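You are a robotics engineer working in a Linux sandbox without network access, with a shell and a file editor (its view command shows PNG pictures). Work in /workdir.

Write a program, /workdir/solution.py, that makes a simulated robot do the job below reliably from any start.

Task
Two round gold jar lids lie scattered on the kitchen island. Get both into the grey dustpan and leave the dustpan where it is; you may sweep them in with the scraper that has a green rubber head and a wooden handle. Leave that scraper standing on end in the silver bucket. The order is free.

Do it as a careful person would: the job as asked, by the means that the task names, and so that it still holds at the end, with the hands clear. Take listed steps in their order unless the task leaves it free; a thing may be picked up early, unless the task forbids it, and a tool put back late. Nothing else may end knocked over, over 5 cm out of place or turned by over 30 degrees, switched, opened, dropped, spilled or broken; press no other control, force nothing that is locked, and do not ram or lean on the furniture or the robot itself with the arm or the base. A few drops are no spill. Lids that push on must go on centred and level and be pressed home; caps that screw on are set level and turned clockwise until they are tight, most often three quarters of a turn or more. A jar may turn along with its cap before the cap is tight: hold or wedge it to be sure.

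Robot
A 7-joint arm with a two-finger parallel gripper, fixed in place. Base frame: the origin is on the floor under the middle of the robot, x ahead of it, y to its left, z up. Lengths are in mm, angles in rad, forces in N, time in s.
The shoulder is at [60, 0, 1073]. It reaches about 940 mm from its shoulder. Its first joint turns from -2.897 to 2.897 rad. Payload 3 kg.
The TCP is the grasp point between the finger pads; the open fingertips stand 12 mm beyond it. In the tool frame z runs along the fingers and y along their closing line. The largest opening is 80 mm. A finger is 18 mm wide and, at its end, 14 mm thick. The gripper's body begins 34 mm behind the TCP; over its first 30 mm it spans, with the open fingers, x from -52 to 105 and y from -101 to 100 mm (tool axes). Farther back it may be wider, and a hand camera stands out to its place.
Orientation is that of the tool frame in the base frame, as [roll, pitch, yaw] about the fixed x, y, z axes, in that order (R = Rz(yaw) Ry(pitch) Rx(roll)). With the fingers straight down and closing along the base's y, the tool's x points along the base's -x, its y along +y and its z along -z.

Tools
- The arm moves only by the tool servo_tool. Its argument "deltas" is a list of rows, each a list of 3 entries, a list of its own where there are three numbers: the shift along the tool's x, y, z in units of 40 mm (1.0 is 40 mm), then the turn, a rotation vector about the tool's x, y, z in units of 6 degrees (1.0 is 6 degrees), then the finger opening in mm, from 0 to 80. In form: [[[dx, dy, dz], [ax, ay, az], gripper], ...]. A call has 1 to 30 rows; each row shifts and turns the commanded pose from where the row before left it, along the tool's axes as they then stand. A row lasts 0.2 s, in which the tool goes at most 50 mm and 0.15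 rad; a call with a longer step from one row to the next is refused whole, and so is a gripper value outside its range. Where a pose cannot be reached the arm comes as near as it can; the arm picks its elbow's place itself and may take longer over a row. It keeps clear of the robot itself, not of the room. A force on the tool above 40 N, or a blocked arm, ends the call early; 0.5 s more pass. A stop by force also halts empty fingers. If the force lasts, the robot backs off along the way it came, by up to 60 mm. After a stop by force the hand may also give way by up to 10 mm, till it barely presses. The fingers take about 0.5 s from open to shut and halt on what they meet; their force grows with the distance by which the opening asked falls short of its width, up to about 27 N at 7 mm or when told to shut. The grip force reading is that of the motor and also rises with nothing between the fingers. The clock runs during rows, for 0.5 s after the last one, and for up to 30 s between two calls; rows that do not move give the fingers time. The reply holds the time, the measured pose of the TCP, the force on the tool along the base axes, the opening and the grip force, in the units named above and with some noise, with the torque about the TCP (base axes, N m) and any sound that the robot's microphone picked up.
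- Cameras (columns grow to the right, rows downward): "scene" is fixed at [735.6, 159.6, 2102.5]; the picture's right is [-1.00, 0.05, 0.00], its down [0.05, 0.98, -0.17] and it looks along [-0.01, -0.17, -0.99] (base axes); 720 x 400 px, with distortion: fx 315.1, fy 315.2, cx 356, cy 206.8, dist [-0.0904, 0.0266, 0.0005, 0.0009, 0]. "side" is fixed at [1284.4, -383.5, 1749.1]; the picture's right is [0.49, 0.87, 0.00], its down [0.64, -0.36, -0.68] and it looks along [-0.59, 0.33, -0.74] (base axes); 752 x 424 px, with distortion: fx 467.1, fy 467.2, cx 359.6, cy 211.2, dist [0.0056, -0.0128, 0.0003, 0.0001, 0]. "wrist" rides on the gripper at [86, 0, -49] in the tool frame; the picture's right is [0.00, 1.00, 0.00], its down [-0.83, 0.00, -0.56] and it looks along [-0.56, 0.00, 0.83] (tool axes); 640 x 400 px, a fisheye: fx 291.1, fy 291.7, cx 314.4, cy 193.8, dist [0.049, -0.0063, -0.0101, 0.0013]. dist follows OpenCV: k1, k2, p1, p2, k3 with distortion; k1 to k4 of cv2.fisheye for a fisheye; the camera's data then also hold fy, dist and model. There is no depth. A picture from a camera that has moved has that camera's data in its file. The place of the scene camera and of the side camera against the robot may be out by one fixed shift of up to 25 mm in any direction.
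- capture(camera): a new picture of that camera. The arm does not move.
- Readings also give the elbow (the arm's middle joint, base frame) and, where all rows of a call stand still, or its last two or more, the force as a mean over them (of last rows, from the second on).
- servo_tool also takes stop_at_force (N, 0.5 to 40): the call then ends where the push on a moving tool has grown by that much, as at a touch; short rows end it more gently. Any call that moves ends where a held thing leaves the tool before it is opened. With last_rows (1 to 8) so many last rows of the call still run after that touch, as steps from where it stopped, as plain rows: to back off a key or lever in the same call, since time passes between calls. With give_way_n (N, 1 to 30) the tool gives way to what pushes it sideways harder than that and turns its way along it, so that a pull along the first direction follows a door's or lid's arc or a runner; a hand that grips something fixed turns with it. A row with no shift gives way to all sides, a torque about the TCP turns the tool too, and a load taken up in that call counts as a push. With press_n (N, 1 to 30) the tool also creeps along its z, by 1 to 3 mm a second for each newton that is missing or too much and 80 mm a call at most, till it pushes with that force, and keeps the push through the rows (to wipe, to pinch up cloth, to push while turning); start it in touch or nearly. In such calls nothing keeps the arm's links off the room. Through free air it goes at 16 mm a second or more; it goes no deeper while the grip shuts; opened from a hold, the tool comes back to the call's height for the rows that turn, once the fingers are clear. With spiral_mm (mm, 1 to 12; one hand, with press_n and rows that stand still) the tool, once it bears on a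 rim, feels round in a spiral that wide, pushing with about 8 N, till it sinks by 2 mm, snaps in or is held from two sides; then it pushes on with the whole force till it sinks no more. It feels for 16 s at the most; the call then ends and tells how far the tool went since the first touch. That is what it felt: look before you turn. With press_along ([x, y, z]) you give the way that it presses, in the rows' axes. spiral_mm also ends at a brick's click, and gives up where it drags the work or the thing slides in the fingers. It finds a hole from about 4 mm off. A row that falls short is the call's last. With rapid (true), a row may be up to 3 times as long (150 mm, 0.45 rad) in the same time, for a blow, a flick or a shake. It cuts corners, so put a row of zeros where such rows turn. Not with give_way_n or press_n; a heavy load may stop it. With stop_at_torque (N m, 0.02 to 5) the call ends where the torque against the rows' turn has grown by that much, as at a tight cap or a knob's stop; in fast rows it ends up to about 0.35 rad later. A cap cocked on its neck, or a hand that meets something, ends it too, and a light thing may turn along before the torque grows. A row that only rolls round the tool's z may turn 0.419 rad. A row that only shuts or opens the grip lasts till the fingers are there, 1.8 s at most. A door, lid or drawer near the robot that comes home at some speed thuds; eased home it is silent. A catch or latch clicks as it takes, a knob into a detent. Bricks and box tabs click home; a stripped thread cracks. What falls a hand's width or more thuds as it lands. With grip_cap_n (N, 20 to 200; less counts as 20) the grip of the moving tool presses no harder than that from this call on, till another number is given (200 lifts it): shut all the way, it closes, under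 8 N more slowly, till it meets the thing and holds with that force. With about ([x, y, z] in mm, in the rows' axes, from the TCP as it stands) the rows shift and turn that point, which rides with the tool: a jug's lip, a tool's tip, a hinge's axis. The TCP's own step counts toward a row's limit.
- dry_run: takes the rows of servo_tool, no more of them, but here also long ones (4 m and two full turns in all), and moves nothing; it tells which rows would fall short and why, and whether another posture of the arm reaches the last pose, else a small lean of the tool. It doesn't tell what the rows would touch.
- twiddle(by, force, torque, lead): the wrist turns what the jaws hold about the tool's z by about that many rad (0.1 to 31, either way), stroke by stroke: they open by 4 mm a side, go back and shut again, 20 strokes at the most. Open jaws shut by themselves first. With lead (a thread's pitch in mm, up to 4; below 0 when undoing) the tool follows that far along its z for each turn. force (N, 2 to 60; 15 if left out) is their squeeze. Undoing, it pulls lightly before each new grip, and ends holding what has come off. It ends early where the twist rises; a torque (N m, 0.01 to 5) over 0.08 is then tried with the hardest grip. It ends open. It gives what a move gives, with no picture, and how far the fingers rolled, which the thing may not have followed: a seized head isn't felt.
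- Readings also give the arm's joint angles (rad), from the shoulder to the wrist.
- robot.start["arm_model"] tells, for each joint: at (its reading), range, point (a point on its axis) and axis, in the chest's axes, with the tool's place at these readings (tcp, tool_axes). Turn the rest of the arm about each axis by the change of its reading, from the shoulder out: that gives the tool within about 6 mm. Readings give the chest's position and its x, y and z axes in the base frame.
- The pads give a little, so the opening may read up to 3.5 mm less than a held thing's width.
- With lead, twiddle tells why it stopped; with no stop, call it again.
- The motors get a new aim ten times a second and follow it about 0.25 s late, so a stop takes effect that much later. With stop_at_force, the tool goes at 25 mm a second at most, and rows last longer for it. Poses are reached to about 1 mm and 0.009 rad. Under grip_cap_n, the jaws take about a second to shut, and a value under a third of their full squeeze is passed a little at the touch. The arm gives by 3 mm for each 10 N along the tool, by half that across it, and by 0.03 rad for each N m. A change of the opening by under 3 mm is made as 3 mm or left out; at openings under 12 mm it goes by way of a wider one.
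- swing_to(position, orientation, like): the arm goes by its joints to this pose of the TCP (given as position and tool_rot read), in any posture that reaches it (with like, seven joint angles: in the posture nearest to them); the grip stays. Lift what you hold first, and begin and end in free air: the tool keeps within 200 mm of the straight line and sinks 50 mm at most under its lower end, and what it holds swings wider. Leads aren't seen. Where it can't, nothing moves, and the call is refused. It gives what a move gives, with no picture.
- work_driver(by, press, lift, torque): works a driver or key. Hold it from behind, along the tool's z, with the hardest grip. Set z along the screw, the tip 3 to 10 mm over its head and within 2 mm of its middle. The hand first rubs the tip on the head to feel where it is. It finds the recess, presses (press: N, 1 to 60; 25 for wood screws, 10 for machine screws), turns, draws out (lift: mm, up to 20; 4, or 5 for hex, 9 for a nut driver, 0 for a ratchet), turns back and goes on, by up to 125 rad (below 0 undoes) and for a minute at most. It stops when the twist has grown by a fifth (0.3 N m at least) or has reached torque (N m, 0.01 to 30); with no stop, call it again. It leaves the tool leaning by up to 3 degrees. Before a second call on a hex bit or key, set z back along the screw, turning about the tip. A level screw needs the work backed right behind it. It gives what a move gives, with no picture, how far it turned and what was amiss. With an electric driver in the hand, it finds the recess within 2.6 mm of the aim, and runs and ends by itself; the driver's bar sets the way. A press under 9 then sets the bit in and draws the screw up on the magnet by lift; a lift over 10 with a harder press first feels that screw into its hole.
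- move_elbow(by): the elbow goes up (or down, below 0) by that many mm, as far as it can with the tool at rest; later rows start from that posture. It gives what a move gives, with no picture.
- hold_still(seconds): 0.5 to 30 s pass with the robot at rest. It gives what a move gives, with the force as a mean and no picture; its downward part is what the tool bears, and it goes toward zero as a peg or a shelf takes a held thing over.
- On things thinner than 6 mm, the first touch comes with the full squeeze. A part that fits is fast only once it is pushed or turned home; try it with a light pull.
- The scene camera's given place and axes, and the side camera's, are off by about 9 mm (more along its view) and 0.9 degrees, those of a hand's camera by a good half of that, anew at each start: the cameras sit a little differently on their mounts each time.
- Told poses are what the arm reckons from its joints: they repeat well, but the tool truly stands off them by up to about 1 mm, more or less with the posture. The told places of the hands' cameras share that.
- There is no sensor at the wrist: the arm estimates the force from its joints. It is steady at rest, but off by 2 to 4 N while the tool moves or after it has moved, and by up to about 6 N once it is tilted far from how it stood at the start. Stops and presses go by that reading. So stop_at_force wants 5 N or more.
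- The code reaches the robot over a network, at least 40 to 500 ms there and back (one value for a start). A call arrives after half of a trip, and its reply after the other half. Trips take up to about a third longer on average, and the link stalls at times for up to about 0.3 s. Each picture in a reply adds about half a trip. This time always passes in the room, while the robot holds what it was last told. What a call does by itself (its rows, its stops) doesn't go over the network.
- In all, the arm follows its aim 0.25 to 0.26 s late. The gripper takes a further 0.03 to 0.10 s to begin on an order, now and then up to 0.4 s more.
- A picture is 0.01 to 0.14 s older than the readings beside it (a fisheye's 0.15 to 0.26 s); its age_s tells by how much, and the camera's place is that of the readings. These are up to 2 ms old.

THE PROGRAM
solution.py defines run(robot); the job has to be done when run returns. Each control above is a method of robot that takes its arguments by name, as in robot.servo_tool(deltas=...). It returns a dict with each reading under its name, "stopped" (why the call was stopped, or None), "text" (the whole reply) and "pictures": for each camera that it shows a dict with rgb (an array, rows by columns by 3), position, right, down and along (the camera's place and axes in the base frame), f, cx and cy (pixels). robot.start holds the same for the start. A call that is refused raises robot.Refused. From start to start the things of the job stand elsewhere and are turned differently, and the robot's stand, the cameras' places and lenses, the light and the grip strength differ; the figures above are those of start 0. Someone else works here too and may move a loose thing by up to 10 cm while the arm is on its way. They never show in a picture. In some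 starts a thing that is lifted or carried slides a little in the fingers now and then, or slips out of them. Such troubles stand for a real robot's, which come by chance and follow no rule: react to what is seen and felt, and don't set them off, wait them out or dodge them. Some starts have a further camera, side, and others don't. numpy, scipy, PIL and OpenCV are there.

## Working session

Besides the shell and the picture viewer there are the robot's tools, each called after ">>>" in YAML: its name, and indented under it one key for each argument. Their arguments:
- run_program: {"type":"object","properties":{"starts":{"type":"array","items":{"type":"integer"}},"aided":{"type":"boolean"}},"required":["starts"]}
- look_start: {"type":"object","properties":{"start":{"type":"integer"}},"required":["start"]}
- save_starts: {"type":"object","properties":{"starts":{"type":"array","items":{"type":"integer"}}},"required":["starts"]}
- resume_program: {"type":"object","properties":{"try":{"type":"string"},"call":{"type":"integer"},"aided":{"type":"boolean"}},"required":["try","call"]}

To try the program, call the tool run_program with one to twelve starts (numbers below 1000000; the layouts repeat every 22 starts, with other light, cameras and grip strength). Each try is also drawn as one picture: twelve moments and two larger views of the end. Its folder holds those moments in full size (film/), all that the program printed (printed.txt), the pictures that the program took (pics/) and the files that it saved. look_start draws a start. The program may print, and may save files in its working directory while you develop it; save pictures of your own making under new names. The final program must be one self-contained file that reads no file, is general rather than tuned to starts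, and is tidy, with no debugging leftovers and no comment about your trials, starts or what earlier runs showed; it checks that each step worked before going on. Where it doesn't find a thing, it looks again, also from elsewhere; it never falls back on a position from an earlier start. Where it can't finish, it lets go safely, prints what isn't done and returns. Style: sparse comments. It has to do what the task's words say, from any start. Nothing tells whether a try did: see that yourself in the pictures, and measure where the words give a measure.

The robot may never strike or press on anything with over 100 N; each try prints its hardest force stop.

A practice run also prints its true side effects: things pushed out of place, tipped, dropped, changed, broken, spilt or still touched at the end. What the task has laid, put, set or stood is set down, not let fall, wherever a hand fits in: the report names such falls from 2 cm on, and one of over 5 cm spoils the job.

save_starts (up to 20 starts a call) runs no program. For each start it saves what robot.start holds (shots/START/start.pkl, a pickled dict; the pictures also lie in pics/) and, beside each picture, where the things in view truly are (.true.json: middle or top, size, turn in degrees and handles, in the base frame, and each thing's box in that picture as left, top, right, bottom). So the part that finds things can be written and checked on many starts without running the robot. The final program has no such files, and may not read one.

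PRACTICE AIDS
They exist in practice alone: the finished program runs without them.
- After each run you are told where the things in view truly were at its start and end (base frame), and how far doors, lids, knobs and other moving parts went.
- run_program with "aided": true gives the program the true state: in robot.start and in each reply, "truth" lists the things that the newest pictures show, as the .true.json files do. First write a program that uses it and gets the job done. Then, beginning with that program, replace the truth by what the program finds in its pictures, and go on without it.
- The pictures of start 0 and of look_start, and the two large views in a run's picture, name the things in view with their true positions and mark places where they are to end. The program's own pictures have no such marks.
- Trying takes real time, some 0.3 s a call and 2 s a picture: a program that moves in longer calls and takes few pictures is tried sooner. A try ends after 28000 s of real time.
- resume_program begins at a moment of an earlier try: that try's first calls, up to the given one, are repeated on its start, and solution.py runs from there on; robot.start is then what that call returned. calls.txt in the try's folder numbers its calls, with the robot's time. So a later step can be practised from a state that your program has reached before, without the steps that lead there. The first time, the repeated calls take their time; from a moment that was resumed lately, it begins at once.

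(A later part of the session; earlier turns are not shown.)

```bash
cd /workdir; cat src/c_arm.py src/d_plan.py
```

```text
def tool_rot(yaw, tilt):
    """The hand camera faces along yaw and the fingers lean that way by tilt, which lowers the camera."""
    return turn(UP, yaw) @ turn(-ACROSS, tilt) @ np.diag([-1.0, 1, -1])


def blind_parts(gap):
    """The pieces of the hand that its camera sees."""
    tip = grid((-11, 11), (-1, 17), (13, -7))
    root = np.r_[grid((-12, 12), (3, 19), (-7,)), grid((-13, 13), (10, 29), (-20, -36))]
    fingers = [(part + gap / 2 * ACROSS) * [1, side, 1] for part in (tip, root) for side in (-1, 1)]
    return fingers + [grid((-40, 25), (y, y + 25), (-34,)) for y in range(-100, 100, 25)]


PALM = np.r_[grid((-35, 0, 35), np.linspace(-102, 102, 11), (-36, -68, -100)), grid((-52,), (-40, 0, 40), (-42, -70, -100)),
             grid((55, 80, 103), (-25, 0, 25), (-52, -88)), grid((70,), (-25, 25), (-42,)), grid((-25, 25), (-95, 95), (-130,))]
FINGER = np.array([[x, y, z] for x in (-9, 9) for y, z in ((0, 12), (14, 12), (0, -5), (16, -5), (26, -20))])


def hand_points(gap, load=None):
    """Points on the palm, the load and the fingers, for each opening."""
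    fixed = PALM if load is None else np.r_[PALM, load]
    finger = FINGER + np.multiply.outer(gap, ACROSS / 2)[..., None, :]
    return np.concatenate([np.broadcast_to(fixed, finger.shape[:-2] + fixed.shape), finger, finger * [1, -1, 1]], -2)


class Chain:
    """The arm's kinematics, for many postures at once."""

    def __init__(self, start):
        model = start["arm_model"]
        frame, origin = np.array(start["chest axes"]), np.array(start["chest position"])
        self.at, self.limits = np.array(model["at"]), np.array(model["range"]).T
        self.points = origin + np.vstack([model["point"], model["tcp"]]) @ frame
        self.axes = np.array(model["axis"]) @ frame
        self.axes /= np.linalg.norm(self.axes, axis=1, keepdims=True)
        self.tool = Rot.from_matrix((np.array(model["tool_axes"]) @ frame).T).as_matrix()
        self.shoulder = self.points[1]

    def forward(self, q):
        R, shift = np.tile(np.eye(3), (len(q), 1, 1)), 0
        points, axes = [], []
        for point, axis, angle in zip(self.points, self.axes, (q - self.at).T):
            points.append(R @ point + shift)
            axes.append(R @ axis)
            R = R @ turn(axis, angle)
            shift = points[-1] - R @ point
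        return R @ self.points[7] + shift, R @ self.tool, np.stack(points, 1), np.stack(axes, 1)

    def bearing(self, p):
        return np.arctan2(p[..., 1] - self.shoulder[1], p[..., 0] - self.shoulder[0])

    def solve(self, p, R, q=None):
        """Elbow-up postures for the poses, followed from q if given, and whether they reach them."""
        steps = 24 if q is None else 14
        if q is None:
            q = np.tile([0, 0.3, 0, 1.7, 0, 1.0, 0], (len(p), 1))
            q[:, 0] = self.bearing(p)
            middle = self.limits[:, 6].mean()
            q[:, 6] = middle + wrap(q[:, 0] - np.arctan2(-R[:, 0, 1], R[:, 1, 1]) - middle)
        q = np.broadcast_to(q, (len(p), 7))
        for k in range(steps):
            tcp, now, points, axes = self.forward(q)
            error = np.c_[(p - tcp) / 400, Rot.from_matrix(R @ now.transpose(0, 2, 1)).as_rotvec()]
            J = np.concatenate([np.cross(axes, tcp[:, None] - points) / 400, axes], 2)
            pull = -q * (np.arange(7) == 2) * (0.5 if k < steps - 6 else 0)
            rest = error - np.einsum("nji,nj->ni", J, pull)
            step = pull + (J @ np.linalg.solve(J.transpose(0, 2, 1) @ J + 1e-3 * np.eye(6), rest[..., None]))[..., 0]
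            q = np.clip(q + step / np.maximum(1, 2 * np.abs(step).max(1, keepdims=True)), *self.limits)
        return q, np.linalg.norm(error, axis=1) < 0.002

    def links(self, q):
        """Middles and radii of balls that cover the arm; the first five are those round the elbow."""
        tcp, R, points, axes = self.forward(q)
        elbow, wrist, along, side = points[:, 3], points[:, 5], axes[:, 4], axes[:, 5]
        balls = [(self.shoulder + 240 * axes[:, 2], 60), (elbow + 55 * axes[:, 3], 62), (elbow - 55 * axes[:, 3], 62)]
        balls += [(wrist - d * along, 60) for d in (340, 280, 220)]
        balls += [(wrist - d * along + 80 * side, 38) for d in (165, 110, 60)]
        balls += [(wrist + d * side, 52) for d in (0, 40, 80)]
        balls += [(tcp - d * R[..., 2], 48) for d in (130, 170, 210, 250)]
        return np.stack([b[0] for b in balls], 1), np.array([b[1] for b in balls])


class Arm:
    """The robot's moves and readings."""

    def __init__(self, robot):
        self.robot, self.opening = robot, OPEN
        self.load = self.load_width = None
        self.read(robot.start)
        self.shifts = [camera_shift(robot.start["pictures"]["wrist"], self.p, self.R)] if self.gap > OPEN - 1 else []

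    def read(self, reply):
        self.p, self.q = np.array(reply["position"], float), np.array(reply["joint angles"], float)
        self.R = Rot.from_euler("xyz", reply["tool_rot"]).as_matrix()
        self.gap, self.stopped = reply["finger_gap"], reply["stopped"]
        if self.load is not None and self.gap < self.load_width / 2:
            self.load = None
            raise Failed("it slipped out of the fingers")

    def follow(self, p, R, force=None):
        """Moves through these close poses; a push of that force, if one is given, ends it. Returns whether it was stopped."""
        before = np.r_[[self.R], R[:-1]]
        shifts = np.einsum("ni,nij->nj", np.diff(np.r_[[self.p], p], axis=0), before) / 40
        turns = Rot.from_matrix(before.transpose(0, 2, 1) @ R).as_rotvec(degrees=True) / 6
        rows = [[shift.tolist(), twist.tolist(), self.opening] for shift, twist in zip(shifts, turns)]
        for k in range(0, len(rows), 30):
            self.read(self.robot.servo_tool(deltas=rows[k:k + 30], **({"stop_at_force": force} if force else {})))
            if self.stopped:
                return True
        return False

    def line(self, p, R=None, step=20.0, force=None):
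        twist = np.zeros(3) if R is None else Rot.from_matrix(self.R.T @ R).as_rotvec()
        count = int(max(np.linalg.norm(p - self.p) / step, np.linalg.norm(twist) / 0.05)) + 1
        part = np.arange(1, count + 1)[:, None] / count
        return self.follow(self.p + part * (p - self.p), self.R @ Rot.from_rotvec(part * twist).as_matrix(), force)

    def reach(self, p, R=None, tolerance=4.0):
        """A slow straight move that must arrive without meeting anything."""
        for force in (6, 10):
            self.line(p, R, 5, force)
            if np.linalg.norm(self.p - p) < tolerance:
                return
        raise Failed("the hand was held up on its way")

    def touch(self, p):
        """Creeps toward p until the hand or its load meets something. Returns whether it did."""
        return self.line(p, step=1.5, force=5)

    def swing(self, p, R, q):
        try:
            self.read(self.robot.swing_to(position=p.tolist(), orientation=Rot.from_matrix(R).as_euler("xyz").tolist(), like=q.tolist()))
        except self.robot.Refused:
            self.line(p, R)
        return bool(self.stopped)

    def grip(self, opening):
        self.opening, self.load = float(min(opening, OPEN)), None
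        self.read(self.robot.servo_tool(deltas=[[[0, 0, 0], [0, 0, 0], self.opening]] * 3))

    def take(self, points, narrowest, widest):
        """Shuts the fingers on a thing that these points span."""
        before = self.opening
        self.grip(0)
        if not narrowest < self.gap < widest:
            self.grip(before)
            raise Failed("the fingers did not get hold of it")
        self.load, self.load_width = (points - self.p) @ self.R, self.gap

    def look(self):
        time.sleep(0.4)
        picture = self.robot.capture(camera="wrist")["pictures"]["wrist"]
        if self.gap > OPEN - 1 and len(self.shifts) < 5:
            self.shifts.append(camera_shift(picture, self.p, self.R))
        view = View(picture, self.R @ np.median(self.shifts, 0))
        for part in blind_parts(self.gap):
            view.hide(placed(part, self.p, self.R))
        return view
def outside(*beyond):
    """Distance from a solid, given how far a point lies beyond each of its faces."""
    return np.sqrt(sum(np.maximum(b, 0) ** 2 for b in beyond)) + np.minimum(np.max(beyond, 0), 0)


def crowding(room, scale=12.0):
    """Cost of the spare distances along the last axis; infinite where one is used up."""
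    tight = np.exp(-np.maximum(room / scale, -1))
    return np.where(room < -scale / 4, np.inf, 2 * tight + 2 * tight ** 4).sum(-1)


def scraper_width(along):
    return np.where(along < NECK, 17, np.interp(along, (NECK, 133), (37, 53)))


def tip_depth(tilt):
    """How far the fingertips reach below the TCP."""
    return 12 * np.cos(tilt) + 8 * np.abs(np.sin(tilt))


SCRAPER_POINTS = np.array([[x, side * scraper_width(x) / 2, 0] for x in np.linspace(-140, 140, 15) for side in (-1, 1)])


class World:
    """What is known of the things on the counter."""
    CELL, SPAN = 5, 1200

    def __init__(self):
        self.lids, self.misses = [], []
        self.scraper = self.head = self.pan = self.bucket = self.vase = None
        self.cells = np.zeros((2 * self.SPAN // self.CELL,) * 2)

    def map_clutter(self, views):
        points = at_height(grid(*[np.arange(-self.SPAN, self.SPAN, self.CELL)] * 2), COUNTER + 4)
        least = np.fmin.reduce([view.sample(ndimage.maximum_filter(view.clutter(), 3), points) for view in views])
        cells = np.nan_to_num(least, nan=0.5).reshape(self.cells.shape)
        if self.scraper is not None:
            cells[self.from_scraper(points).reshape(cells.shape) < 18] = 0
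        self.cells = ndimage.gaussian_filter(ndimage.maximum_filter(cells, 3), 1.5)

    def clutter(self, points):
        i, j = np.moveaxis(np.clip((points[..., :2] + self.SPAN) / self.CELL + 0.5, 0, len(self.cells) - 1).astype(int), -1, 0)
        return self.cells[i, j]

    def overhang(self, points, inset=0.0):
        """How far points lie outside the part of the counter that the standing things span."""
        corners = [at_height(place, 0) + FLOOR_R * toward(np.arange(8) * np.pi / 4) for place in (self.bucket, self.vase) if place is not None]
        corners += [from_local(grid((0, -PAN_DEPTH), (-PAN_HALF, PAN_HALF), (0,)), self.pan)] if self.pan is not None else []
        if len(corners) < 2:
            return np.zeros(points.shape[:-1])
        sides = ConvexHull(np.concatenate(corners)[:, :2]).equations
        return np.maximum((points[..., :2] @ sides[:, :2].T + sides[:, 2]).max(-1) + inset, 0)

    def in_pan(self, lid):
        x, y, _ = to_local(at_height(lid, COUNTER), self.pan)
        return -PAN_DEPTH < x < -LIP - lid[2] + 6 and abs(y) < PAN_HALF

    def from_pan(self, points):
        x, y, _ = np.moveaxis(to_local(points, self.pan), -1, 0)
        return outside(x, -PAN_DEPTH - x, np.abs(y) - PAN_HALF)

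    def from_scraper(self, points):
        x, y, z = np.moveaxis(to_local(points, self.scraper), -1, 0)
        head = outside(NECK - x, x - SCRAPER_HALF, np.abs(y) - scraper_width(np.maximum(x, NECK)) / 2, z - SCRAPER_THICK)
        return np.minimum(head, outside(np.abs(x) - SCRAPER_HALF, np.abs(y) - 8.5, z - SCRAPER_THICK))

    def room(self, points, radius=0.0, scraper=True):
        """For each set of points (last but one axis), the spare distance to each thing."""
        z = points[..., 2]
        gaps = [np.full(z.shape, 500.0)]
        gaps += [outside(apart(points, lid) - lid[2], z - COUNTER - LID_HEIGHT - PAN_FLOOR) - 4 for lid in self.lids]
        if scraper and self.scraper is not None:
            gaps.append(self.from_scraper(points) - 4)
        if self.head is not None:
            gaps.append(np.linalg.norm(points - self.head, axis=-1) - 60)
        if self.bucket is not None:
            gaps.append(outside(apart(points, self.bucket) - np.interp(z, (COUNTER, RIM_Z), (FLOOR_R, RIM_R)), z - RIM_Z) - 8)
        if self.vase is not None:
            r = apart(points, self.vase)
            (low, high), (stem, crown) = PLANT_Z, PLANT_R
            under = ((r - stem) * (high - low) - (z - low) * (crown - stem)) / np.hypot(high - low, crown - stem)
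            gaps.append(np.minimum(r - stem, np.maximum(under, r - crown)) - 10)
        if self.pan is not None:
            x, y, h = np.moveaxis(to_local(points, self.pan), -1, 0)
            sides = outside(np.abs(np.abs(y) - PAN_HALF - 5) - 12, x, -PAN_DEPTH - x, h - PAN_WALL * ramp(-x, 0, PAN_SLOPE))
            back = outside(np.abs(x + PAN_DEPTH) - 16, np.abs(y) - PAN_HALF, h - PAN_WALL)
            handle = outside(np.abs(x + PAN_DEPTH + 65) - 65, np.abs(y) - 15, h - PAN_WALL - 7)
            gaps.append(np.min([sides, back, handle], 0) - 3)
        return np.stack([(gap - radius).min(-1) for gap in gaps], -1)


class Planner:
    """Chooses grasps, places and routes that the arm reaches and that keep clear of the things."""
    HOVER, CARRY, DETOUR = 65.0, 35.0, 4.0
    # up, toward the robot, sideways
    WAYPOINTS = ((35, 0, 0), (80, 0, 0), (80, 100, 0), (170, 0, 0), (170, 100, 0), (270, 60, 0), (270, 180, 0), (380, 160, 0),
                 (0, 170, 0), (40, 260, 0), (15, 130, 50), (15, 130, -50), (200, 220, 110), (200, 220, -110))

    def __init__(self, chain, world):
        self.chain, self.world = chain, world

    def joint_room(self, q):
        return np.c_[q - self.chain.limits[0], self.chain.limits[1] - q, q[:, 3] - STRETCHED]

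    def arm_room(self, q):
        balls, radii = self.chain.links(q)
        low = np.where(apart(balls, self.chain.shoulder) > 200, balls[..., 2] - radii, np.inf)
        stools = low[:, :5] - STOOL_TOP + np.maximum(150 - self.world.overhang(balls[:, :5]), 0) / 2
        return np.c_[self.world.room(balls, radii), stools.min(1), low.min(1) - COUNTER - 30]

    def rate(self, p, R, gap, cost=0.0, load=None, scraper=True):
        """Costs and postures of candidate paths, each a few poses of the tool (axis 1)."""
        R = np.broadcast_to(R[:, None] if R.ndim == 3 else R, p.shape + (3,))
        hand = placed(hand_points(np.reshape(gap, (-1, 1)), load), p, R)
        cost = cost + crowding(hand[:, :, :len(PALM), 2].min((1, 2))[:, None] - COUNTER - 4)
        hand = hand.reshape(len(p), -1, 3)
        cost = cost + crowding(self.world.room(hand, scraper=scraper)) + self.landing(hand)
        q, strain = np.zeros(p.shape[:2] + (7,)), np.zeros(len(p))
        for k in range(p.shape[1]):
            live = np.flatnonzero(np.isfinite(cost + strain))
            if len(live):
                q[live, k], reached = self.chain.solve(p[live, k], R[live, k], q[live, k - 1] if k else None)
                here = crowding(self.joint_room(q[live, k]) - 0.06, 0.12) / 2 + crowding(self.arm_room(q[live, k]))
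                strain[live] = np.maximum(strain[live], np.where(reached, here, np.inf))
        return cost + strain, q

    def landing(self, hand):
        """Cost of whatever lies under the lowest parts of the hand, and of places where a grasp has failed."""
        low = ramp(hand[..., 2], COUNTER + 26, COUNTER + 14)
        missed = sum((np.exp(-(apart(hand, miss) / 14) ** 2) * low).max(-1) for miss in self.world.misses)
        return 4 * (self.world.clutter(hand) * low).max(-1) + 2 * missed

    def route(self, start, goal, gap, load=None):
        """Postures that lead from start to goal, by way of raised and drawn-in ones where needed; none if it is blocked."""
        ends = np.array([start, goal])
        p, R, _, _ = self.chain.forward(ends)
        nodes = [ends]
        bearing = self.chain.bearing(p)
        for lift, inward, aside in self.WAYPOINTS:
            q, reached = self.chain.solve(p + lift * UP - inward * toward(bearing) + aside * toward(bearing + np.pi / 2), R, ends)
            nodes.append(q[reached & (self.joint_room(q).min(1) > 0.1)])
        nodes = np.concatenate(nodes)
        blends = np.random.default_rng(0).integers(len(nodes), size=(10, 2))
        nodes = np.r_[nodes, nodes[blends].mean(1)]

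        i, j = np.triu_indices(len(nodes), 1)
        q = np.linspace(nodes[i], nodes[j], 30, axis=1).reshape(-1, 7)
        p, R, _, _ = self.chain.forward(q)
        hand, danger = placed(hand_points(gap, load), p, R), 0
        if load is not None:
            held = placed(load, p, R)
            drooping = held - 0.15 * apart(held, p[:, None])[..., None] * UP
            hand, fall = np.concatenate([hand, drooping], 1), held[..., 2].mean(1) - COUNTER
            danger = self.world.overhang(held.mean(1), 0.3 * fall) / 12 + fall / 100
        room = np.c_[self.world.room(hand), self.arm_room(q), 3 * (hand[..., 2].min(1) - COUNTER - 12)]
        danger = danger + (80 * np.exp(-np.maximum(room, -10) / 10)).sum(1)
        room = room.reshape(len(i), 30, -1)
        allowed = np.minimum(room[0, [0, -1]].min(0), 0) - 3
        length = np.linalg.norm((nodes[i] - nodes[j]) * [1, 1, 1, 0.8, 0.4, 0.4, 0.2], axis=1)
        usable = (room >= allowed).all((1, 2))
        costs = np.zeros((len(nodes),) * 2)
        costs[i, j] = usable * (0.3 + length * (1 + danger.reshape(len(i), -1).mean(1)))
        total, previous = dijkstra(costs, directed=False, indices=1, return_predecessors=True)
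        if np.isinf(total[0]):
            return []
        way = [0]
        while way[-1] != 1:
            way.append(previous[way[-1]])
        return nodes[way]

    def lid_grasps(self, lid):
        yaw, tilt = grid(np.arange(24) * np.pi / 12, (0, -0.2, -0.4, -0.6, -0.75, 0.25)).T
        R = tool_rot(yaw, tilt)
        p = at_height(lid[:2] - (R @ PINCH)[:, :2], COUNTER + 4.5 + tip_depth(tilt))
        path = p[:, None] + np.outer((self.HOVER, self.CARRY, 0), UP)
        cost, q = self.rate(path, R, OPEN, 1.5 * np.abs(tilt))
        return Choices(cost, path, R, q, tilt=tilt, gap=np.full(len(p), OPEN))

    def lid_places(self, radius, tilt, height):
        """Ways in through the pan's mouth and down onto its floor; height is that of the TCP over the lid's foot."""
        pan = self.world.pan
        x, y, yaw = grid((-95, -115, -135, -155), np.arange(-66, 67, 22), pan[2] + np.arange(16) * np.pi / 8).T
        R = tool_rot(yaw, tilt)
        spots = np.stack([np.c_[np.full(len(x), 20), y, np.full(len(x), self.CARRY)], np.c_[x / 2, y, np.full(len(x), self.CARRY)],
                          np.c_[x, y, np.full(len(x), self.CARRY)], np.c_[x, y, np.full(len(x), PAN_FLOOR)]], 1)
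        path = from_local(spots.reshape(-1, 3), pan).reshape(spots.shape) + height * UP - ((R @ PINCH) * [1, 1, 0])[:, None]
        rim = radius * toward(np.arange(12) * np.pi / 6)
        load = (rim - height * UP) @ tool_rot(0, tilt) + (tool_rot(0, tilt) @ PINCH * [1, 1, 0]) @ tool_rot(0, tilt)
        cost = ((x + 130) / 35) ** 2 + ((np.abs(y) - 44) / 35) ** 2 + 0.6 * (1 + np.cos(yaw - pan[2]))
        cost, q = self.rate(path, R, 2 * radius + 12, cost, load)
        return Choices(cost, path, R, q)

    def lid_moves(self, lid):
        """Grasps rated also by how well the lid is then set down, as the fingers keep their tilt."""
        grasps = self.lid_grasps(lid)
        for tilt in np.unique(grasps.fields["tilt"][np.isfinite(grasps.cost)]):
            places = self.lid_places(lid[2], tilt, 4.5 + tip_depth(tilt))
            same = grasps.fields["tilt"] == tilt
            twist = np.abs(grasps.q[same, 0, 6, None] - places.q[:, 0, 6])
            grasps.cost[same] += (places.cost + 0.3 * twist).min(1)
        return grasps

    def pinches(self, poses, along, flip, tilt, cost=0.0):
        """Paths down to where the open fingers stand on the counter, either side of that point of the scraper."""
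        R = tool_rot(poses[..., 2] + flip, tilt)
        p = at_height(at_height(poses, 0) + along[:, None] * toward(poses[..., 2]) - R @ PINCH, COUNTER + 1 + tip_depth(tilt))
        path = p[:, None] + np.outer((self.HOVER, self.CARRY, 0), UP)
        gap = scraper_width(along) + 20
        cost, q = self.rate(path, R, gap, cost, scraper=False)
        return Choices(cost, path, R, q, along=along, flip=np.broadcast_to(flip, len(p)), tilt=tilt, gap=gap)

    def head_grasps(self, poses):
        """For each pose, grasps by the head with the handle pointing away from the camera."""
        k, along, tilt = grid(np.arange(len(poses)), (100, 112), (0.2, 0.35, 0.5)).T
        return self.pinches(poses[k.astype(int)], along, np.pi, tilt, (along - 100) / 24 + ((tilt - 0.3) / 0.2) ** 2)

    def any_grasps(self, poses):
        """For each pose, grasps that serve to lay the scraper elsewhere."""
        k, along, flip, tilt = grid(np.arange(len(poses)), (115, 90, 35, 5, -25), (0, np.pi), (-0.8, -0.6, -0.4, -0.2, 0, 0.25, 0.45)).T
        return self.pinches(poses[k.astype(int)], along, flip, tilt, self.DETOUR + np.abs(along - 50) / 50 + np.abs(tilt))

    def sweep(self, poses):
        """Cost of the scraper's lying at each pose."""
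        outline = from_local(SCRAPER_POINTS, poses)
        room = np.c_[self.world.room(outline, scraper=False), self.world.from_pan(outline).min(-1) - 5]
        return crowding(room) + 6 * self.world.clutter(outline).max(-1) + self.world.overhang(outline).max(-1) / 5

    def rest_spots(self, pose):
        """Bare places on the counter where the scraper could be taken by its head, and their costs."""
        reach, bearing = grid(np.arange(480, 830, 30), self.chain.bearing(pose) + np.arange(-14, 15) * 0.045).T
        heads = with_turns((self.chain.shoulder + reach[:, None] * toward(bearing))[:, :2], 24)
        poses = heads - 105 * toward(heads[:, 2])
        cost = self.sweep(poses) + apart(poses, pose) / 300 + np.abs(wrap(poses[:, 2] - pose[2])) / 3
        keep = np.argsort(cost + np.abs(wrap(poses[:, 2] + np.pi - self.chain.bearing(heads))))[:500]
        cost = cost[keep] + 1.5 * self.head_grasps(poses[keep]).cost.reshape(len(keep), -1).min(1)
        best = np.argsort(cost)[:150]
        return poses[keep[best]], cost[best]

    def rests(self, spots, grasp):
        poses, cost = spots
        same = np.ones(len(poses))
        rests = self.pinches(poses, grasp.along * same, grasp.flip, grasp.tilt * same, cost)
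        rests.cost += 0.3 * np.abs(rests.q[:, 0, 6] - grasp.q[0, 6])
        return rests

    def relays(self, pose, spots):
        """Grasps rated also by how well the scraper is then laid at one of the spots."""
        grasps = self.any_grasps(pose[None])
        for rank, k in enumerate(np.argsort(grasps.cost)):
            grasps.cost[k] += self.rests(spots, grasps.at(k)).cost.min() if rank < 16 and grasps.cost[k] < np.inf else np.inf
        return grasps

    def drags(self):
        """Paths on which the shut fingers press on the scraper and draw it to where it can be grasped, or nearer to that."""
        pose = self.world.scraper
        way, length = grid(np.arange(48) * np.pi / 24, (30, 45, 60, 80, 100, 125, 150)).T
        shifts = length[:, None] * toward(way)
        value = self.DETOUR + length / 100 + sum(self.sweep(pose + part * shifts) for part in (0.4, 0.7, 1, 1)) / 3
        remote = np.maximum(apart(pose + shifts, self.chain.shoulder) - 750, 0) / 15
        keep = np.argsort(value + remote)[:130]
        shifts, ends = shifts[keep], pose + shifts[keep]
        head, other = (grasps(ends).cost.reshape(len(ends), -1).min(1) for grasps in (self.head_grasps, self.any_grasps))
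        value = value[keep] + np.min([head, other + 3, 25 + remote[keep]], 0)

        along, yaw, tilt, roll = grid((115, 95, 75, 30, -10, -60, -110), np.arange(24) * np.pi / 12, np.arange(-0.8, 0.55, 0.13), np.arange(-2, 3) * 0.13).T
        R = tool_rot(yaw, tilt) @ turn(np.array([1.0, 0, 0]), roll)
        tips = placed(grid((-9, 9), (-14, 14), (12,)), np.zeros(3), R)
        depth = -tips[..., 2]
        weight = np.exp((depth - depth.max(1, keepdims=True)) / 1.5)
        contact = (tips * weight[..., None]).sum(1) / weight.sum(1, keepdims=True)
        p = at_height(at_height(pose, 0) + along[:, None] * toward(pose[2]) - contact, COUNTER + SCRAPER_THICK + depth.max(1))
        lean = np.abs(tilt) + 3 * np.abs(roll) + np.abs(along - 75) / 100
        first = self.rate(p[:, None], R, 0, lean, scraper=False)[0]

        k, j = grid(np.argsort(first)[:60], np.argsort(value)[:40]).astype(int).T
        path = p[k, None] + np.array([0, 0, 0.5, 1, 1])[:, None] * shifts[j, None] + np.outer((50, 0, 0, 0, 50), UP)
        cost, q = self.rate(path, R[k], 0, value[j] + lean[k], scraper=False)
        return Choices(cost, path, R[k], q, along=along[k], gap=np.zeros(len(k)))

    def insertions(self, hold):
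        """Paths down into the bucket, over onto its rim, and away from the released scraper."""
        bucket, depth = self.world.bucket, RIM_Z - FLOOR_Z
        aside, entry, lean = grid(np.arange(-15, 16) * 0.1, (0, 0.12, 0.24), (0.18, 0.26, 0.33, -0.26, -0.33)).T
        yaw = self.chain.bearing(bucket) + np.pi + aside
        leans = np.c_[entry, entry, entry, lean, lean, lean]
        height = np.array([depth + 40, 110, 18, 18, 0, 80])
        sideways = np.outer(np.sign(lean) * LEAN_R - depth * np.tan(lean), (0, 0, 0, 1, 1, 1)) + height * np.tan(leans)
        foot = at_height(bucket, FLOOR_Z) + sideways[..., None] * toward(yaw)[:, None] + np.outer(height, UP)
        R = tool_rot(yaw[:, None], hold[2] - np.pi / 2 - leans)
        path = foot - R @ in_hand(np.array([-SCRAPER_HALF, 0, 0]), hold)
        cost = 10 * (0.33 - np.abs(lean)) + 2 * entry + np.abs(aside) / 3 + np.cos(2 * (yaw - self.world.pan[2])) ** 2
        cost += self.world.overhang(path[:, 0] - 150 * R[:, 0, :, 2]) / 200
        cost, q = self.rate(path, R, OPEN, cost)
        return Choices(cost, path, R, q)


def held_as(pose, p, R):
    """The hold (see in_hand) on a scraper that lies at this pose, with its head toward the camera."""
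    x, _, z = (at_height(pose, COUNTER + SCRAPER_THICK / 2) - p) @ R
    ahead = toward(pose[2]) @ R
    return np.array([x, z, np.arctan2(-ahead[2], ahead[0])])


class Choices:
    """Candidate paths with their costs, tool orientations, postures and further fields."""

    def __init__(self, cost, path, R, q, **extra):
        self.cost, self.q = cost, q
        self.fields = dict(extra, cost=cost, path=path, q=q, R=np.broadcast_to(R[:, None] if R.ndim == 3 else R, path.shape + (3,)))

    def at(self, k):
        return SimpleNamespace(**{name: values[k] for name, values in self.fields.items()})

    def ranked(self, near=None):
        """The best paths that start from clearly different postures; those that start near this one are favoured."""
        starts = self.q[:, 0]
        cost = self.cost + (0 if near is None else 6 * np.abs(starts - near).max(1))
        while np.isfinite(cost.min()):
            k = cost.argmin()
            yield self.at(k)
            cost[np.abs(starts - starts[k]).max(1) < 0.3] = np.inf
```

```bash
cd /workdir; cat src/e_job.py; cat build.py; cat dev/ed.py dev/sm.py; ls src dev
```

```text
class Job:
    """Looks, does the next thing that is undone, and looks again."""
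    ROUNDS = 24
    # bearing from the middle of the work, distance from the shoulder, height, tilt
    LOOKOUTS = ((0, 400, 1300, 0.1), (-0.15, 550, 1290, 0.3), (-0.35, 500, 1320, 0.3), (0.15, 500, 1290, 0.25),
                (0, 620, 1340, 0), (0.5, 400, 1300, 0.1), (-0.8, 450, 1300, 0.1), (0.9, 400, 1300, 0.1))
    FINDERS = (("pan", find_pan, 0.65), ("bucket", find_bucket, 0.38), ("vase", find_vase, 0.36), ("scraper", find_scraper, 0.45))

    def __init__(self, robot):
        self.arm, self.world, self.chain = Arm(robot), World(), Chain(robot.start)
        self.plan = Planner(self.chain, self.world)
        scene = View(robot.start["pictures"]["scene"])
        self.bearing = self.chain.bearing(scene.place + scene.axes[2] * (COUNTER - scene.place[2]) / scene.axes[2, 2])
        self.grasp, self.doubted = None, set()

    def travel(self, goal):
        """Takes the arm to this posture. Returns whether there was a clear way."""
        arm = self.arm
        way = self.plan.route(arm.q, goal, arm.gap, arm.load)
        for end in way[1:]:
            stride = 0.45 if arm.load is None else 0.035
            postures = np.linspace(arm.q, end, int(np.abs((end - arm.q) * [1, 1, 1, 1, 0.6, 0.6, 0.4]).max() / stride) + 2)[1:]
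            p, R, _, _ = self.chain.forward(postures)
            stopped = any(map(arm.swing, p, R, postures)) if arm.load is None else arm.follow(p, R)
            if stopped or np.linalg.norm(arm.p - p[-1]) > 20:
                raise Failed("the arm was stopped on its way")
        return len(way) > 0

    def travel_to_best(self, choices, near=None):
        for move in islice(choices.ranked(near), 8):
            if self.travel(move.q[0]):
                return move
        raise Failed("the arm has no room for its next move")

    def lookouts(self):
        for aside, distance, z, tilt in self.LOOKOUTS:
            yaw = np.array([self.bearing + aside])
            p = at_height(self.chain.shoulder + distance * toward(yaw), z)
            cost, q = self.plan.rate(p[:, None], tool_rot(yaw, tilt), OPEN)
            if cost[0] < 4 and self.travel(q[0, 0]):
                yield self.arm.look()

    def survey(self):
        """Looks from one place after another until all things are found."""
        world, views, scores, sightings = self.world, [], {}, []
        earlier = dict(vars(world))
        for view in self.lookouts():
            views.append(view)
            for name, finder, enough in self.FINDERS:
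                pose, score = finder(view)
                if score > scores.get(name, enough):
                    unmoved = earlier[name] is not None and apart(pose, earlier[name]) < 10 and np.all(np.abs(wrap(pose - earlier[name])[2:]) < 0.04)
                    scores[name] = score
                    setattr(world, name, earlier[name] if unmoved else pose)
            sightings += [(score - apart(lid, view.place) / 2000, lid) for lid, score in find_lids(view)]
            world.lids = []
            for _, lid in sorted(sightings, key=lambda sighting: -sighting[0]):
                if len(world.lids) < 2 and all(apart(lid, other) > 35 for other in world.lids):
                    world.lids.append(lid)
            if len(views) > 1 and "bucket" in scores:
                head, score = find_standing(views, world.bucket)
                if score > max(0.5, scores.get("scraper", 0)):
                    scores["head"], world.head = score, head
                if len(world.lids) == 2 and {"pan", "vase"} <= set(scores) and {"scraper", "head"} & set(scores):
                    break
        if not views:
            raise Failed("no place to look from")
        world.head = world.head if "head" in scores else None
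        world.scraper = world.scraper if "scraper" in scores and "head" not in scores else None
        world.map_clutter(views)

    def loose_lids(self):
        return [k for k, lid in enumerate(self.world.lids) if self.world.pan is None or not self.world.in_pan(lid)]

    def undone(self):
        missing = 2 - len(self.world.lids) + len(self.loose_lids())
        return [f"{missing} of the lids not seen in the dustpan"] * (missing > 0) + ["scraper not seen standing in the bucket"] * (self.world.head is None)

    def approach(self, choices, check):
        """Goes to the start of the best move, looks from there and plans anew, until the move starts where the hand is."""
        arm = self.arm
        self.travel_to_best(choices())
        for _ in range(4):
            check(arm.look())
            moves = choices()
            for move in islice(moves.ranked(arm.q), 1):
                if np.linalg.norm(move.path[0] - arm.p) < 25 and np.abs(move.q[0] - arm.q).max() < 0.3:
                    arm.line(move.path[0], move.R[0], 10)
                    return move
            self.travel_to_best(moves, arm.q)
        raise Failed("the things keep changing their places")

    def confirm(self, name, seen):
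        """A container that can't be made out in its place is looked for afresh, once."""
        if not seen and name not in self.doubted:
            self.doubted.add(name)
            raise Failed(f"the {name} is not seen where it stood")

    def move_lid(self, k):
        arm, world, plan = self.arm, self.world, self.plan

        def check_lid(view):
            seen = [lid for lid, _ in find_lids(view) if apart(lid, world.lids[k]) < 20]
            if not seen:
                raise Failed("the lid is no longer where it lay")
            world.lids[k] = seen[0]

        def check_pan(view):
            view.hide(placed(arm.load, arm.p, arm.R))
            self.confirm("pan", find_lip(view, world.pan)[1] > 0.6)

        grasp = self.grasp = self.approach(lambda: plan.lid_moves(world.lids[k]), check_lid)
        arm.reach(grasp.path[2], grasp.R[2])
        radius = world.lids[k][2]
        rim = at_height(world.lids[k], COUNTER) + radius * toward(np.arange(12) * np.pi / 6)
        arm.take(np.r_[rim, rim + LID_HEIGHT * UP], 2 * radius - 9, 2 * radius + 7)
        del world.lids[k]
        arm.line(grasp.path[1], grasp.R[1], 10)

        place = self.approach(lambda: plan.lid_places(radius, grasp.tilt, grasp.path[2, 2] - COUNTER), check_pan)
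        arm.reach(place.path[2], place.R[2])
        arm.touch(place.path[3] - 7 * UP)
        arm.line(arm.p + UP)
        arm.grip(arm.gap + 14)
        world.lids.append(np.r_[(arm.p + arm.R @ PINCH)[:2], radius])
        arm.line(place.path[2] + 45 * UP, place.R[2], 10)
        arm.grip(OPEN)

    def check_scraper(self, view):
        pose, score = find_scraper(view, self.world.scraper)
        if score < 0.35 or apart(pose, self.world.scraper) > 25 or abs(wrap(pose[2] - self.world.scraper[2])) > 0.2:
            raise Failed("the scraper is no longer where it lay")
        self.world.scraper = pose

    def pinch(self, grasps):
        """Takes the scraper off the counter and lifts it. Returns how it lay, and where the hand was."""
        arm, world = self.arm, self.world
        grasp = self.grasp = self.approach(grasps, self.check_scraper)
        arm.grip(grasp.gap)
        arm.reach(grasp.path[2] + 7 * UP, grasp.R[2], 3)
        arm.touch(grasp.path[2] - 6 * UP)
        if arm.p[2] > grasp.path[2, 2] + 4:
            raise Failed("something lies under a finger")
        arm.line(arm.p + 0.8 * UP)
        pose, width = world.scraper, scraper_width(grasp.along)
        arm.take(from_local(SCRAPER_POINTS, pose), width - 9, width + 8)
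        world.scraper, p = None, arm.p
        arm.line(grasp.path[0], grasp.R[0], 8)
        return pose, p

    def drag(self):
        arm = self.arm
        move = self.grasp = self.approach(self.plan.drags, self.check_scraper)
        arm.grip(0)
        arm.reach(move.path[1] + 7 * UP, move.R[1])
        if not arm.touch(move.path[1] - 7 * UP):
            raise Failed("the fingers did not meet the scraper")
        arm.line(arm.p - 2.5 * UP)
        start = arm.p
        arm.line(start + move.path[3] - move.path[1] - 2 * UP, move.R[3], 6, 25)
        self.world.scraper = self.world.scraper + at_height(arm.p - start, 0)
        arm.line(arm.p + 50 * UP, step=10)
        arm.grip(OPEN)

    def lay_elsewhere(self, spots):
        arm = self.arm
        _, p = self.pinch(lambda: self.plan.relays(self.world.scraper, spots))
        rest = self.travel_to_best(self.plan.rests(spots, self.grasp))
        arm.reach(at_height(rest.path[2], p[2] + 8), rest.R[2])
        arm.touch(at_height(rest.path[2], p[2] - 1))
        arm.grip(rest.gap)
        arm.line(rest.path[0], rest.R[0], 10)
        arm.grip(OPEN)

    def stand_in_bucket(self):
        arm, world = self.arm, self.world
        hold = first_hold = held_as(*self.pinch(lambda: self.plan.head_grasps(world.scraper[None])), self.grasp.R[2])

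        def check_hold(view):
            nonlocal hold
            hold, _ = find_held(view, arm.p, arm.R, first_hold)
            arm.load = np.r_[in_hand(SCRAPER_POINTS, hold), in_hand(SCRAPER_POINTS[:2], hold) + [0, 0, 20]]

        def check_bucket(view):
            check_hold(view)
            for solid in (HEAD_SOLID, HANDLE_SOLID):
                view.hide(placed(in_hand(solid * [1, 1.1, 1.3], hold), arm.p, arm.R))
            self.confirm("bucket", find_bucket(view, world.bucket)[1] > 0.15)

        check_hold(arm.look())
        entry = self.approach(lambda: self.plan.insertions(hold), check_bucket)
        try:
            for p, R in zip(entry.path[1:4], entry.R[1:4]):
                arm.reach(p, R)
            arm.touch(2.2 * entry.path[4] - 1.2 * entry.path[3])
        except Failed:
            arm.line(at_height(arm.p, entry.path[0, 2]), step=10, force=15)
            raise
        arm.grip(OPEN)
        world.head = arm.p
        arm.line(entry.path[5], entry.R[5], 10)

    def work_on_scraper(self):
        """Takes it to the bucket if its head can be grasped well; otherwise first brings it to where it can."""
        plan, pose = self.plan, self.world.scraper
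        steps = [(plan.head_grasps(pose[None]).cost.min(), self.stand_in_bucket)]
        if steps[0][0] > 5:
            spots = plan.rest_spots(pose)
            steps += [(plan.relays(pose, spots).cost.min(), lambda: self.lay_elsewhere(spots)), (plan.drags().cost.min() + 2, self.drag)]
        min(steps, key=lambda step: step[0])[1]()

    def let_go(self):
        """Puts what is held back where it was taken from, or else down where it is, and draws the open hand up."""
        arm, grasp = self.arm, self.grasp
        with suppress(Failed):
            if arm.load is not None and self.travel(grasp.q[0]):
                arm.reach(grasp.path[2] + 12 * UP, grasp.R[2])
        with suppress(Failed):
            if arm.load is not None:
                arm.line(at_height(arm.p, COUNTER), step=2, force=5)
                arm.grip(arm.gap + 14)
        if arm.p[2] < COUNTER + 80:
            arm.line(at_height(arm.p, COUNTER + 80), step=10, force=10)
        arm.grip(OPEN)

    def finish(self):
        world, fruitless = self.world, 0
        for _ in range(self.ROUNDS):
            self.grasp = None
            try:
                self.survey()
                if not self.undone() or fruitless == 2:
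                    return
                if self.loose_lids() and world.pan is not None:
                    self.move_lid(min(self.loose_lids(), key=lambda k: apart(world.lids[k], world.pan)))
                elif all(thing is not None for thing in (world.scraper, world.bucket, world.pan)):
                    self.work_on_scraper()
                else:
                    fruitless += 1
            except Failed as trouble:
                print(f"Trying again: {trouble}.")
                self.let_go()
                if self.grasp is not None:
                    fingertips = np.outer((-1, 1), ACROSS * (self.grasp.gap / 2 + 7)) + PINCH
                    world.misses += list(placed(fingertips, self.grasp.path[2], self.grasp.R[2]))


def run(robot):
    job = Job(robot)
    job.finish()
    print("Not done: " + "; ".join(job.undone()) + "." if job.undone() else "Both lids lie in the dustpan and the scraper stands in the bucket.")
import sys,glob
parts=[open(f).read().rstrip('\n') for f in sorted(glob.glob('/workdir/src/*.py'))]+[open(f'/workdir/dev/{n}.py').read().rstrip('\n') for n in sys.argv[1:]]
src='\n\n\n'.join(parts)+'\n'; compile(src,'solution.py','exec'); open('/workdir/solution.py','w').write(src); print(src.count('\n'),'lines')
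def sub(f,a,b,cnt=1):
    s=open(f).read(); assert s.count(a)>=1,(f,a)
    if cnt==1: assert s.count(a)==1,(f,a,s.count(a))
    open(f,'w').write(s.replace(a,b))
def between(f,a,b,new):
    s=open(f).read(); i=s.index(a); j=s.index(b,i) if b else len(s); open(f,'w').write(s[:i]+new+s[j:])
A,B,C,D,E=['/workdir/src/'+n+'.py' for n in ('a_head','b_see','c_arm','d_plan','e_job')]
import sys,re
def show(run,pat=None,ctx=0,w=190):
    L=open(f'/workdir/runs/{run}/log.txt').read().split('\n'); out=[]; sec=''
    for l in L:
        if l.startswith('=='): sec=l.split()[1]
        l=re.sub(r'array\(|\)|np\.float64\(','',l); l=re.sub(r' +',' ',l)
        if 'capture' in l:
            m=re.search(r"\('bowl ', (.*?\], [-\d.]+, [-\d.]+)",l); l=l.split('capture')[0]+'cap '+(m[1] if m else '')
        l=l.replace("{'stop_at_force': ","F").replace("STOP stopped in ","STOP ").replace('the force on the tool changed by','dF')
        out.append((sec,l))
    return out
if __name__=='__main__':
    run=sys.argv[1]; mode=sys.argv[2] if len(sys.argv)>2 else 'short'
    for sec,l in show(run):
        if mode=='short':
            if sec=='survey' and not re.search('!!|STOP|REFUS',l): continue
            if re.search('^==|!!|REFUS|find_|held_as|blocked|short|sound',l) or ('STOP' in l and 'F5' not in l): print(l[:210])
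        elif mode=='survey':
            if sec=='survey' and re.search('find_|==',l): print(l[:150])
        elif re.search(mode,sec) and 'camera_shift' not in l: print(l[:200])
dev:
base.py
cal1.npy
cal1.py
cal2.pkl
cal2.py
cal3.py
cam.py
cams.py
col.py
d_plan_nudge.bak
ed.py
kin.py
lay.py
ld.py
lk.py
m1.png
m2.png
m3.png
mont.py
mp.py
o1.txt
o2.txt
old_probe.py
plant.npy
probe.py
shape.py
shim.py
sm.py
src_bak1
summ.py
t1.py
t10.py
t11.py
t12.py
t13.py
t14.py
t15.py
t2.py
t3.py
t4.py
t5.py
t6.py
t7.py
t8.py
t9.py
tr.py

src:
a_head.py
b_see.py
c_arm.py
d_plan.py
e_job.py
```

```bash
cd /workdir; cat dev/shim.py; ls runs | tail -30; ls runs/012_start4; cat runs/012_start4/printed.txt; python dev/sm.py 012_start4 stand_in | tail -40; cat shots/0/pics/000_scene.true.json | head -120
```

```text
# ---- development logging
import pickle as _pk
np.set_printoptions(suppress=True, precision=2, linewidth=220)
_LOG = open("log.txt", "w")
_DUMP = []
def _log(*a): print(*a, file=_LOG, flush=True)
class _Spy:
    def __init__(s, r): s.r = r; s.start = r.start; s.Refused = r.Refused; s.n = 0
    def __getattr__(s, name):
        def call(**kw):
            try: rep = getattr(s.r, name)(**kw)
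            except s.r.Refused as e:
                _log("  REFUSED", name, e); raise
            s.n += 1
            if name == "capture":
                _log("  #%d capture" % s.n, [(t["name"][:5], t.get("centre", t.get("top")), t.get("yaw"), t.get("tilt")) for t in rep.get("truth", {}).get("things", [])] if isinstance(rep.get("truth"), dict) else
                     [(t["name"][:5], t.get("centre", t.get("top")), t.get("yaw"), t.get("tilt")) for t in rep.get("truth", [])])
            else:
                extra = {k: v for k, v in kw.items() if k not in ("deltas", "orientation", "like")}
                _log("  #%d %s" % (s.n, name[:5]), len(kw.get("deltas", [])), extra if name != "swing_to" else "", "t", rep["time_s"], "p", rep["position"], "F", rep["force"], "gap", rep["finger_gap"], "q", np.array(rep["joint angles"]),
                     ("STOP " + str(rep["stopped"])) if rep["stopped"] else "", [l for l in rep["text"].split("\n") if "sound" in l or "short" in l] or "")
                s.last = rep
            return rep
        return call
def _short(x):
    if isinstance(x, View): return "view"
    if isinstance(x, SimpleNamespace): return {k: round(float(v), 2) for k, v in vars(x).items() if np.ndim(v) == 0}
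    if isinstance(x, (list, tuple)): return [_short(y) for y in x]
    if isinstance(x, (float, np.floating)): return round(float(x), 2)
    return x
def _trace(name):
    f = globals()[name]
    def g(*a, **k):
        r = f(*a, **k); _log("   ", name, _short(r)); return r
    g.__name__ = name; globals()[name] = g
for _n in ("find_lids", "find_scraper", "find_pan", "find_lip", "find_bucket", "find_vase", "find_held", "find_standing", "held_as", "camera_shift"): _trace(_n)
def _method(cls, name, after=None):
    f = getattr(cls, name)
    def g(self, *a, **k):
        if not after: _log("==", name, _short(a) if name != "lay_elsewhere" else "")
        try: r = f(self, *a, **k)
        except Failed as e:
            _log("!! Failed in", name, e); raise
        if after: after(self, r)
        return r
    setattr(cls, name, g)
for _n in ("survey", "move_lid", "drag", "lay_elsewhere", "stand_in_bucket", "let_go"): _method(Job, _n)
_method(Job, "survey", lambda s, r: _log("   world", {k: v for k, v in vars(s.world).items() if k not in ("cells", "misses")}))
Job.FINDERS = tuple((n, globals()[f.__name__], e) for n, f, e in Job.FINDERS)
Job.ROUNDS = 14
_method(Job, "travel_to_best", lambda s, r: _log("    best", _short(r), r.path[-1]))
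_method(Job, "approach", lambda s, r: _log("    final", _short(r), r.path[-1]))
_look = Arm.look
def _look2(self, *a, **k):
    real = self.robot.r.capture
    class R:
        Refused = self.robot.Refused
    spy = self.robot; got = {}
    orig = _Spy.__getattr__(spy, "capture")
    def cap(**kw):
        got["rep"] = orig(**kw); return got["rep"]
    spy.capture = cap
    v = _look(self, *a, **k)
    del spy.capture
    pic = {k: v_ for k, v_ in got["rep"]["pictures"]["wrist"].items() if k != "rgb"}
    _DUMP.append(dict(n=spy.n, pic=pic, p=self.p, R=self.R, gap=self.gap, load=self.load, shift=np.median(self.shifts, 0), truth=got["rep"].get("truth")))
    _pk.dump(_DUMP, open("looks.pkl", "wb"))
    return v
Arm.look = _look2
_grip = Arm.grip
def _grip2(self, opening):
    watch = self.load is not None and self.p[2] > 1100 and "truth" in self.robot.start
    if watch: self.look()
    _grip(self, opening)
    if watch: self.look()
Arm.grip = _grip2
_run = run
def run(robot):
    _run(_Spy(robot))
005_start7
005_start8
006_start1
006_start4
007_start0
008_start1
008_start4
008_start7
008_start8
009_start8
010_start2
010_start20
010_start3
010_start5
010_start6
010_start8
011_start14
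011_start20
011_start4
011_start5
011_start6
011_start8
012_start12
012_start16
012_start2
012_start20
012_start4
012_start5
012_start6
012_start9
calls.txt
film
film.png
log.txt
looks.pkl
pics
printed.txt
solution.py
Trying again: the things keep changing their places.
Trying again: the things keep changing their places.
Trying again: the things keep changing their places.
Both lids lie in the dustpan and the scraper stands in the bucket.
== stand_in_bucket []
 #180 swing 0 t 481.9 p [641.8, 131.2, 1144.5] F [0.1, 0.8, -1.3] gap 80.0 q [ 0.24 0. -0.04 1.93 0.12 1.03 -0.63] 
 #181 swing 0 t 483.7 p [643.7, 139.8, 994.4] F [0.8, -0.6, 0.4] gap 80.0 q [ 0.2 0.2 0. 2.04 0.25 0.83 -1.28] 
 best {'along': 100.0, 'flip': 3.14, 'tilt': 0.2, 'gap': 66.05, 'cost': 0.51} [643.81 139.94 929.35]
 #182 cap [671.0, 243.0, 919.0], -105.0, 0
 find_scraper [[672.07, 239.98, 4.45], 0.89]
 #183 servo 1 {} t 485.4 p [645.4, 142.1, 994.4] F [-0.1, -1.3, -1.1] gap 80.0 q [ 0.2 0.2 0. 2.04 0.25 0.83 -1.27] 
 final {'along': 100.0, 'flip': 3.14, 'tilt': 0.2, 'gap': 66.05, 'cost': 0.51} [645.43 141.95 929.35]
 #184 servo 3 {} t 486.9 p [645.8, 142.1, 994.1] F [0.3, -1.5, -0.5] gap 66.1 q [ 0.2 0.21 0. 2.03 0.24 0.83 -1.26] 
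 #185 servo 12 F6} t 490.0 p [645.8, 142.3, 936.8] F [0.6, -1.1, 0.6] gap 66.1 q [ 0.2 0.29 0.01 2.08 0.27 0.7 -1.29] 
 #186 servo 9 F5} t 492.3 p [645.9, 142.3, 929.2] F [-0.1, -1.3, 1.1] gap 66.1 q [ 0.19 0.3 0.02 2.08 0.27 0.68 -1.3 ] STOP row 8: dF as much as was asked; the commanded pose now lies on the row's lin
 #187 servo 1 {} t 493.2 p [646.2, 142.4, 930.3] F [0.4, -0.5, -0.5] gap 66.1 q [ 0.19 0.3 0.02 2.08 0.27 0.68 -1.3 ] 
 #188 servo 3 {} t 494.7 p [646.1, 142.3, 929.9] F [0.4, -0.7, -0.2] gap 48.1 q [ 0.19 0.3 0.02 2.08 0.27 0.68 -1.3 ] 
 #189 servo 9 {} t 497.2 p [644.3, 141.4, 994.4] F [0.5, 0.4, -2.1] gap 48.1 q [ 0.19 0.2 0.01 2.04 0.25 0.82 -1.26] 
 held_as [-97. 30.27 0.2 ]
 #190 cap [671.0, 241.0, 984.0], -105.0, 0
 find_held [[-98.42, 31.51, 0.2 ], 17538.71]
 #191 servo 2 {} t 501.4 p [644.0, 141.8, 1029.2] F [1.9, -0.1, -2.5] gap 48.1 q [ 0.18 0.15 0.01 2.01 0.23 0.9 -1.24] 
 #192 servo 30 {} t 508.0 p [805.8, 159.6, 1503.6] F [0.2, 5.1, -0.5] gap 47.0 q [ 0.32 0.36 -0.04 0.98 -0.83 0.76 -2.19] 
 #193 servo 2 {} t 509.1 p [797.5, 159.7, 1538.3] F [-0.8, 4.1, -0.9] gap 47.0 q [ 0.33 0.36 -0.06 0.93 -0.89 0.74 -2.25] 
 #194 servo 8 {} t 511.5 p [898.0, 177.5, 1367.5] F [0.2, 5.0, 0.1] gap 46.4 q [ 0.34 0.64 -0.15 0.9 -1.03 0.57 -1.98] 
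 best {'cost': 1.03} [ 780.15 214.59 1225.05]
 #195 cap [909.0, 174.0, 1272.0], 129.0, 91
 find_held [[-89.75, 32.29, 0.22], 21589.68]
 find_bucket [[906.27, 177.15], 0.43]
 #196 servo 1 {} t 513.9 p [896.4, 179.2, 1359.4] F [-1.1, 3.8, -2.1] gap 46.4 q [ 0.34 0.63 -0.15 0.93 -1.03 0.57 -1.97] 
 final {'cost': 1.05} [ 781.98 214.03 1217.14]
 #197 servo 20 F6} t 518.5 p [897.0, 179.9, 1262.7] F [-0.5, 4.3, -0.5] gap 46.4 q [ 0.42 0.6 -0.27 1.16 -1.26 0.45 -1.62] 
 #198 servo 19 F6} t 523.1 p [896.5, 177.1, 1171.3] F [0.4, 6.2, -0.4] gap 46.4 q [ 0.52 0.66 -0.43 1.27 -1.47 0.38 -1.31] 
 #199 servo 21 F6} t 528.0 p [802.7, 208.1, 1155.9] F [-0.2, 6.1, -0.9] gap 46.4 q [ 0.87 0.45 -0.57 1.72 -2.13 0.8 -0.62] 
 #200 servo 29 F5} t 531.9 p [808.2, 207.2, 1138.5] F [-2.8, 4.9, -0.3] gap 46.4 q [ 0.85 0.49 -0.56 1.71 -2.14 0.8 -0.59] STOP row 16: dF as much as was asked; the commanded pose now lies on the row'
 #201 cap [849.0, 196.0, 1052.0], 162.0, 110
 #202 servo 3 {} t 534.1 p [808.2, 207.2, 1138.5] F [-2.7, 5.0, -0.8] gap 80.0 q [ 0.85 0.49 -0.56 1.71 -2.14 0.8 -0.59] 
 #203 cap [848.0, 195.0, 1052.0], 162.0, 111
 #204 servo 9 {} t 537.3 p [782.3, 213.3, 1216.2] F [-0.1, 5.1, -1.3] gap 80.0 q [ 0.89 0.32 -0.56 1.75 -2.1 0.78 -0.76] 
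{"time_s": 0.0, "things": [{"name": "salsa jar lid", "centre": [740.0, 30.0, 922.0], "size": [61.0, 61.0, 15.0], "yaw": 180.0, "tilt": 0, "foot_top_z": [915.0, 930.0], "box": [339, 219, 355, 235]}, {"name": "dustpan", "centre": [850.0, 318.0, 947.0], "size": [343.0, 245.0, 64.0], "yaw": -90.0, "tilt": 0, "foot_top_z": [915.0, 979.0], "handles": [[850.0, 436.0, 964.0]], "box": [284, 258, 356, 362]}, {"name": "pesto jar lid", "centre": [830.0, -20.0, 922.0], "size": [54.0, 54.0, 15.0], "yaw": 180.0, "tilt": 0, "foot_top_z": [915.0, 930.0], "box": [314, 208, 330, 222]}, {"name": "bowl scraper", "centre": [940.0, -101.0, 919.0], "size": [280.0, 53.0, 9.0], "yaw": 180.0, "tilt": 0, "foot_top_z": [915.0, 924.0], "box": [255, 187, 329, 201]}, {"name": "ice bucket", "top": [780.0, -210.0, 919.0], "size": [107.0, 107.0], "yaw": 180.0}]}
```

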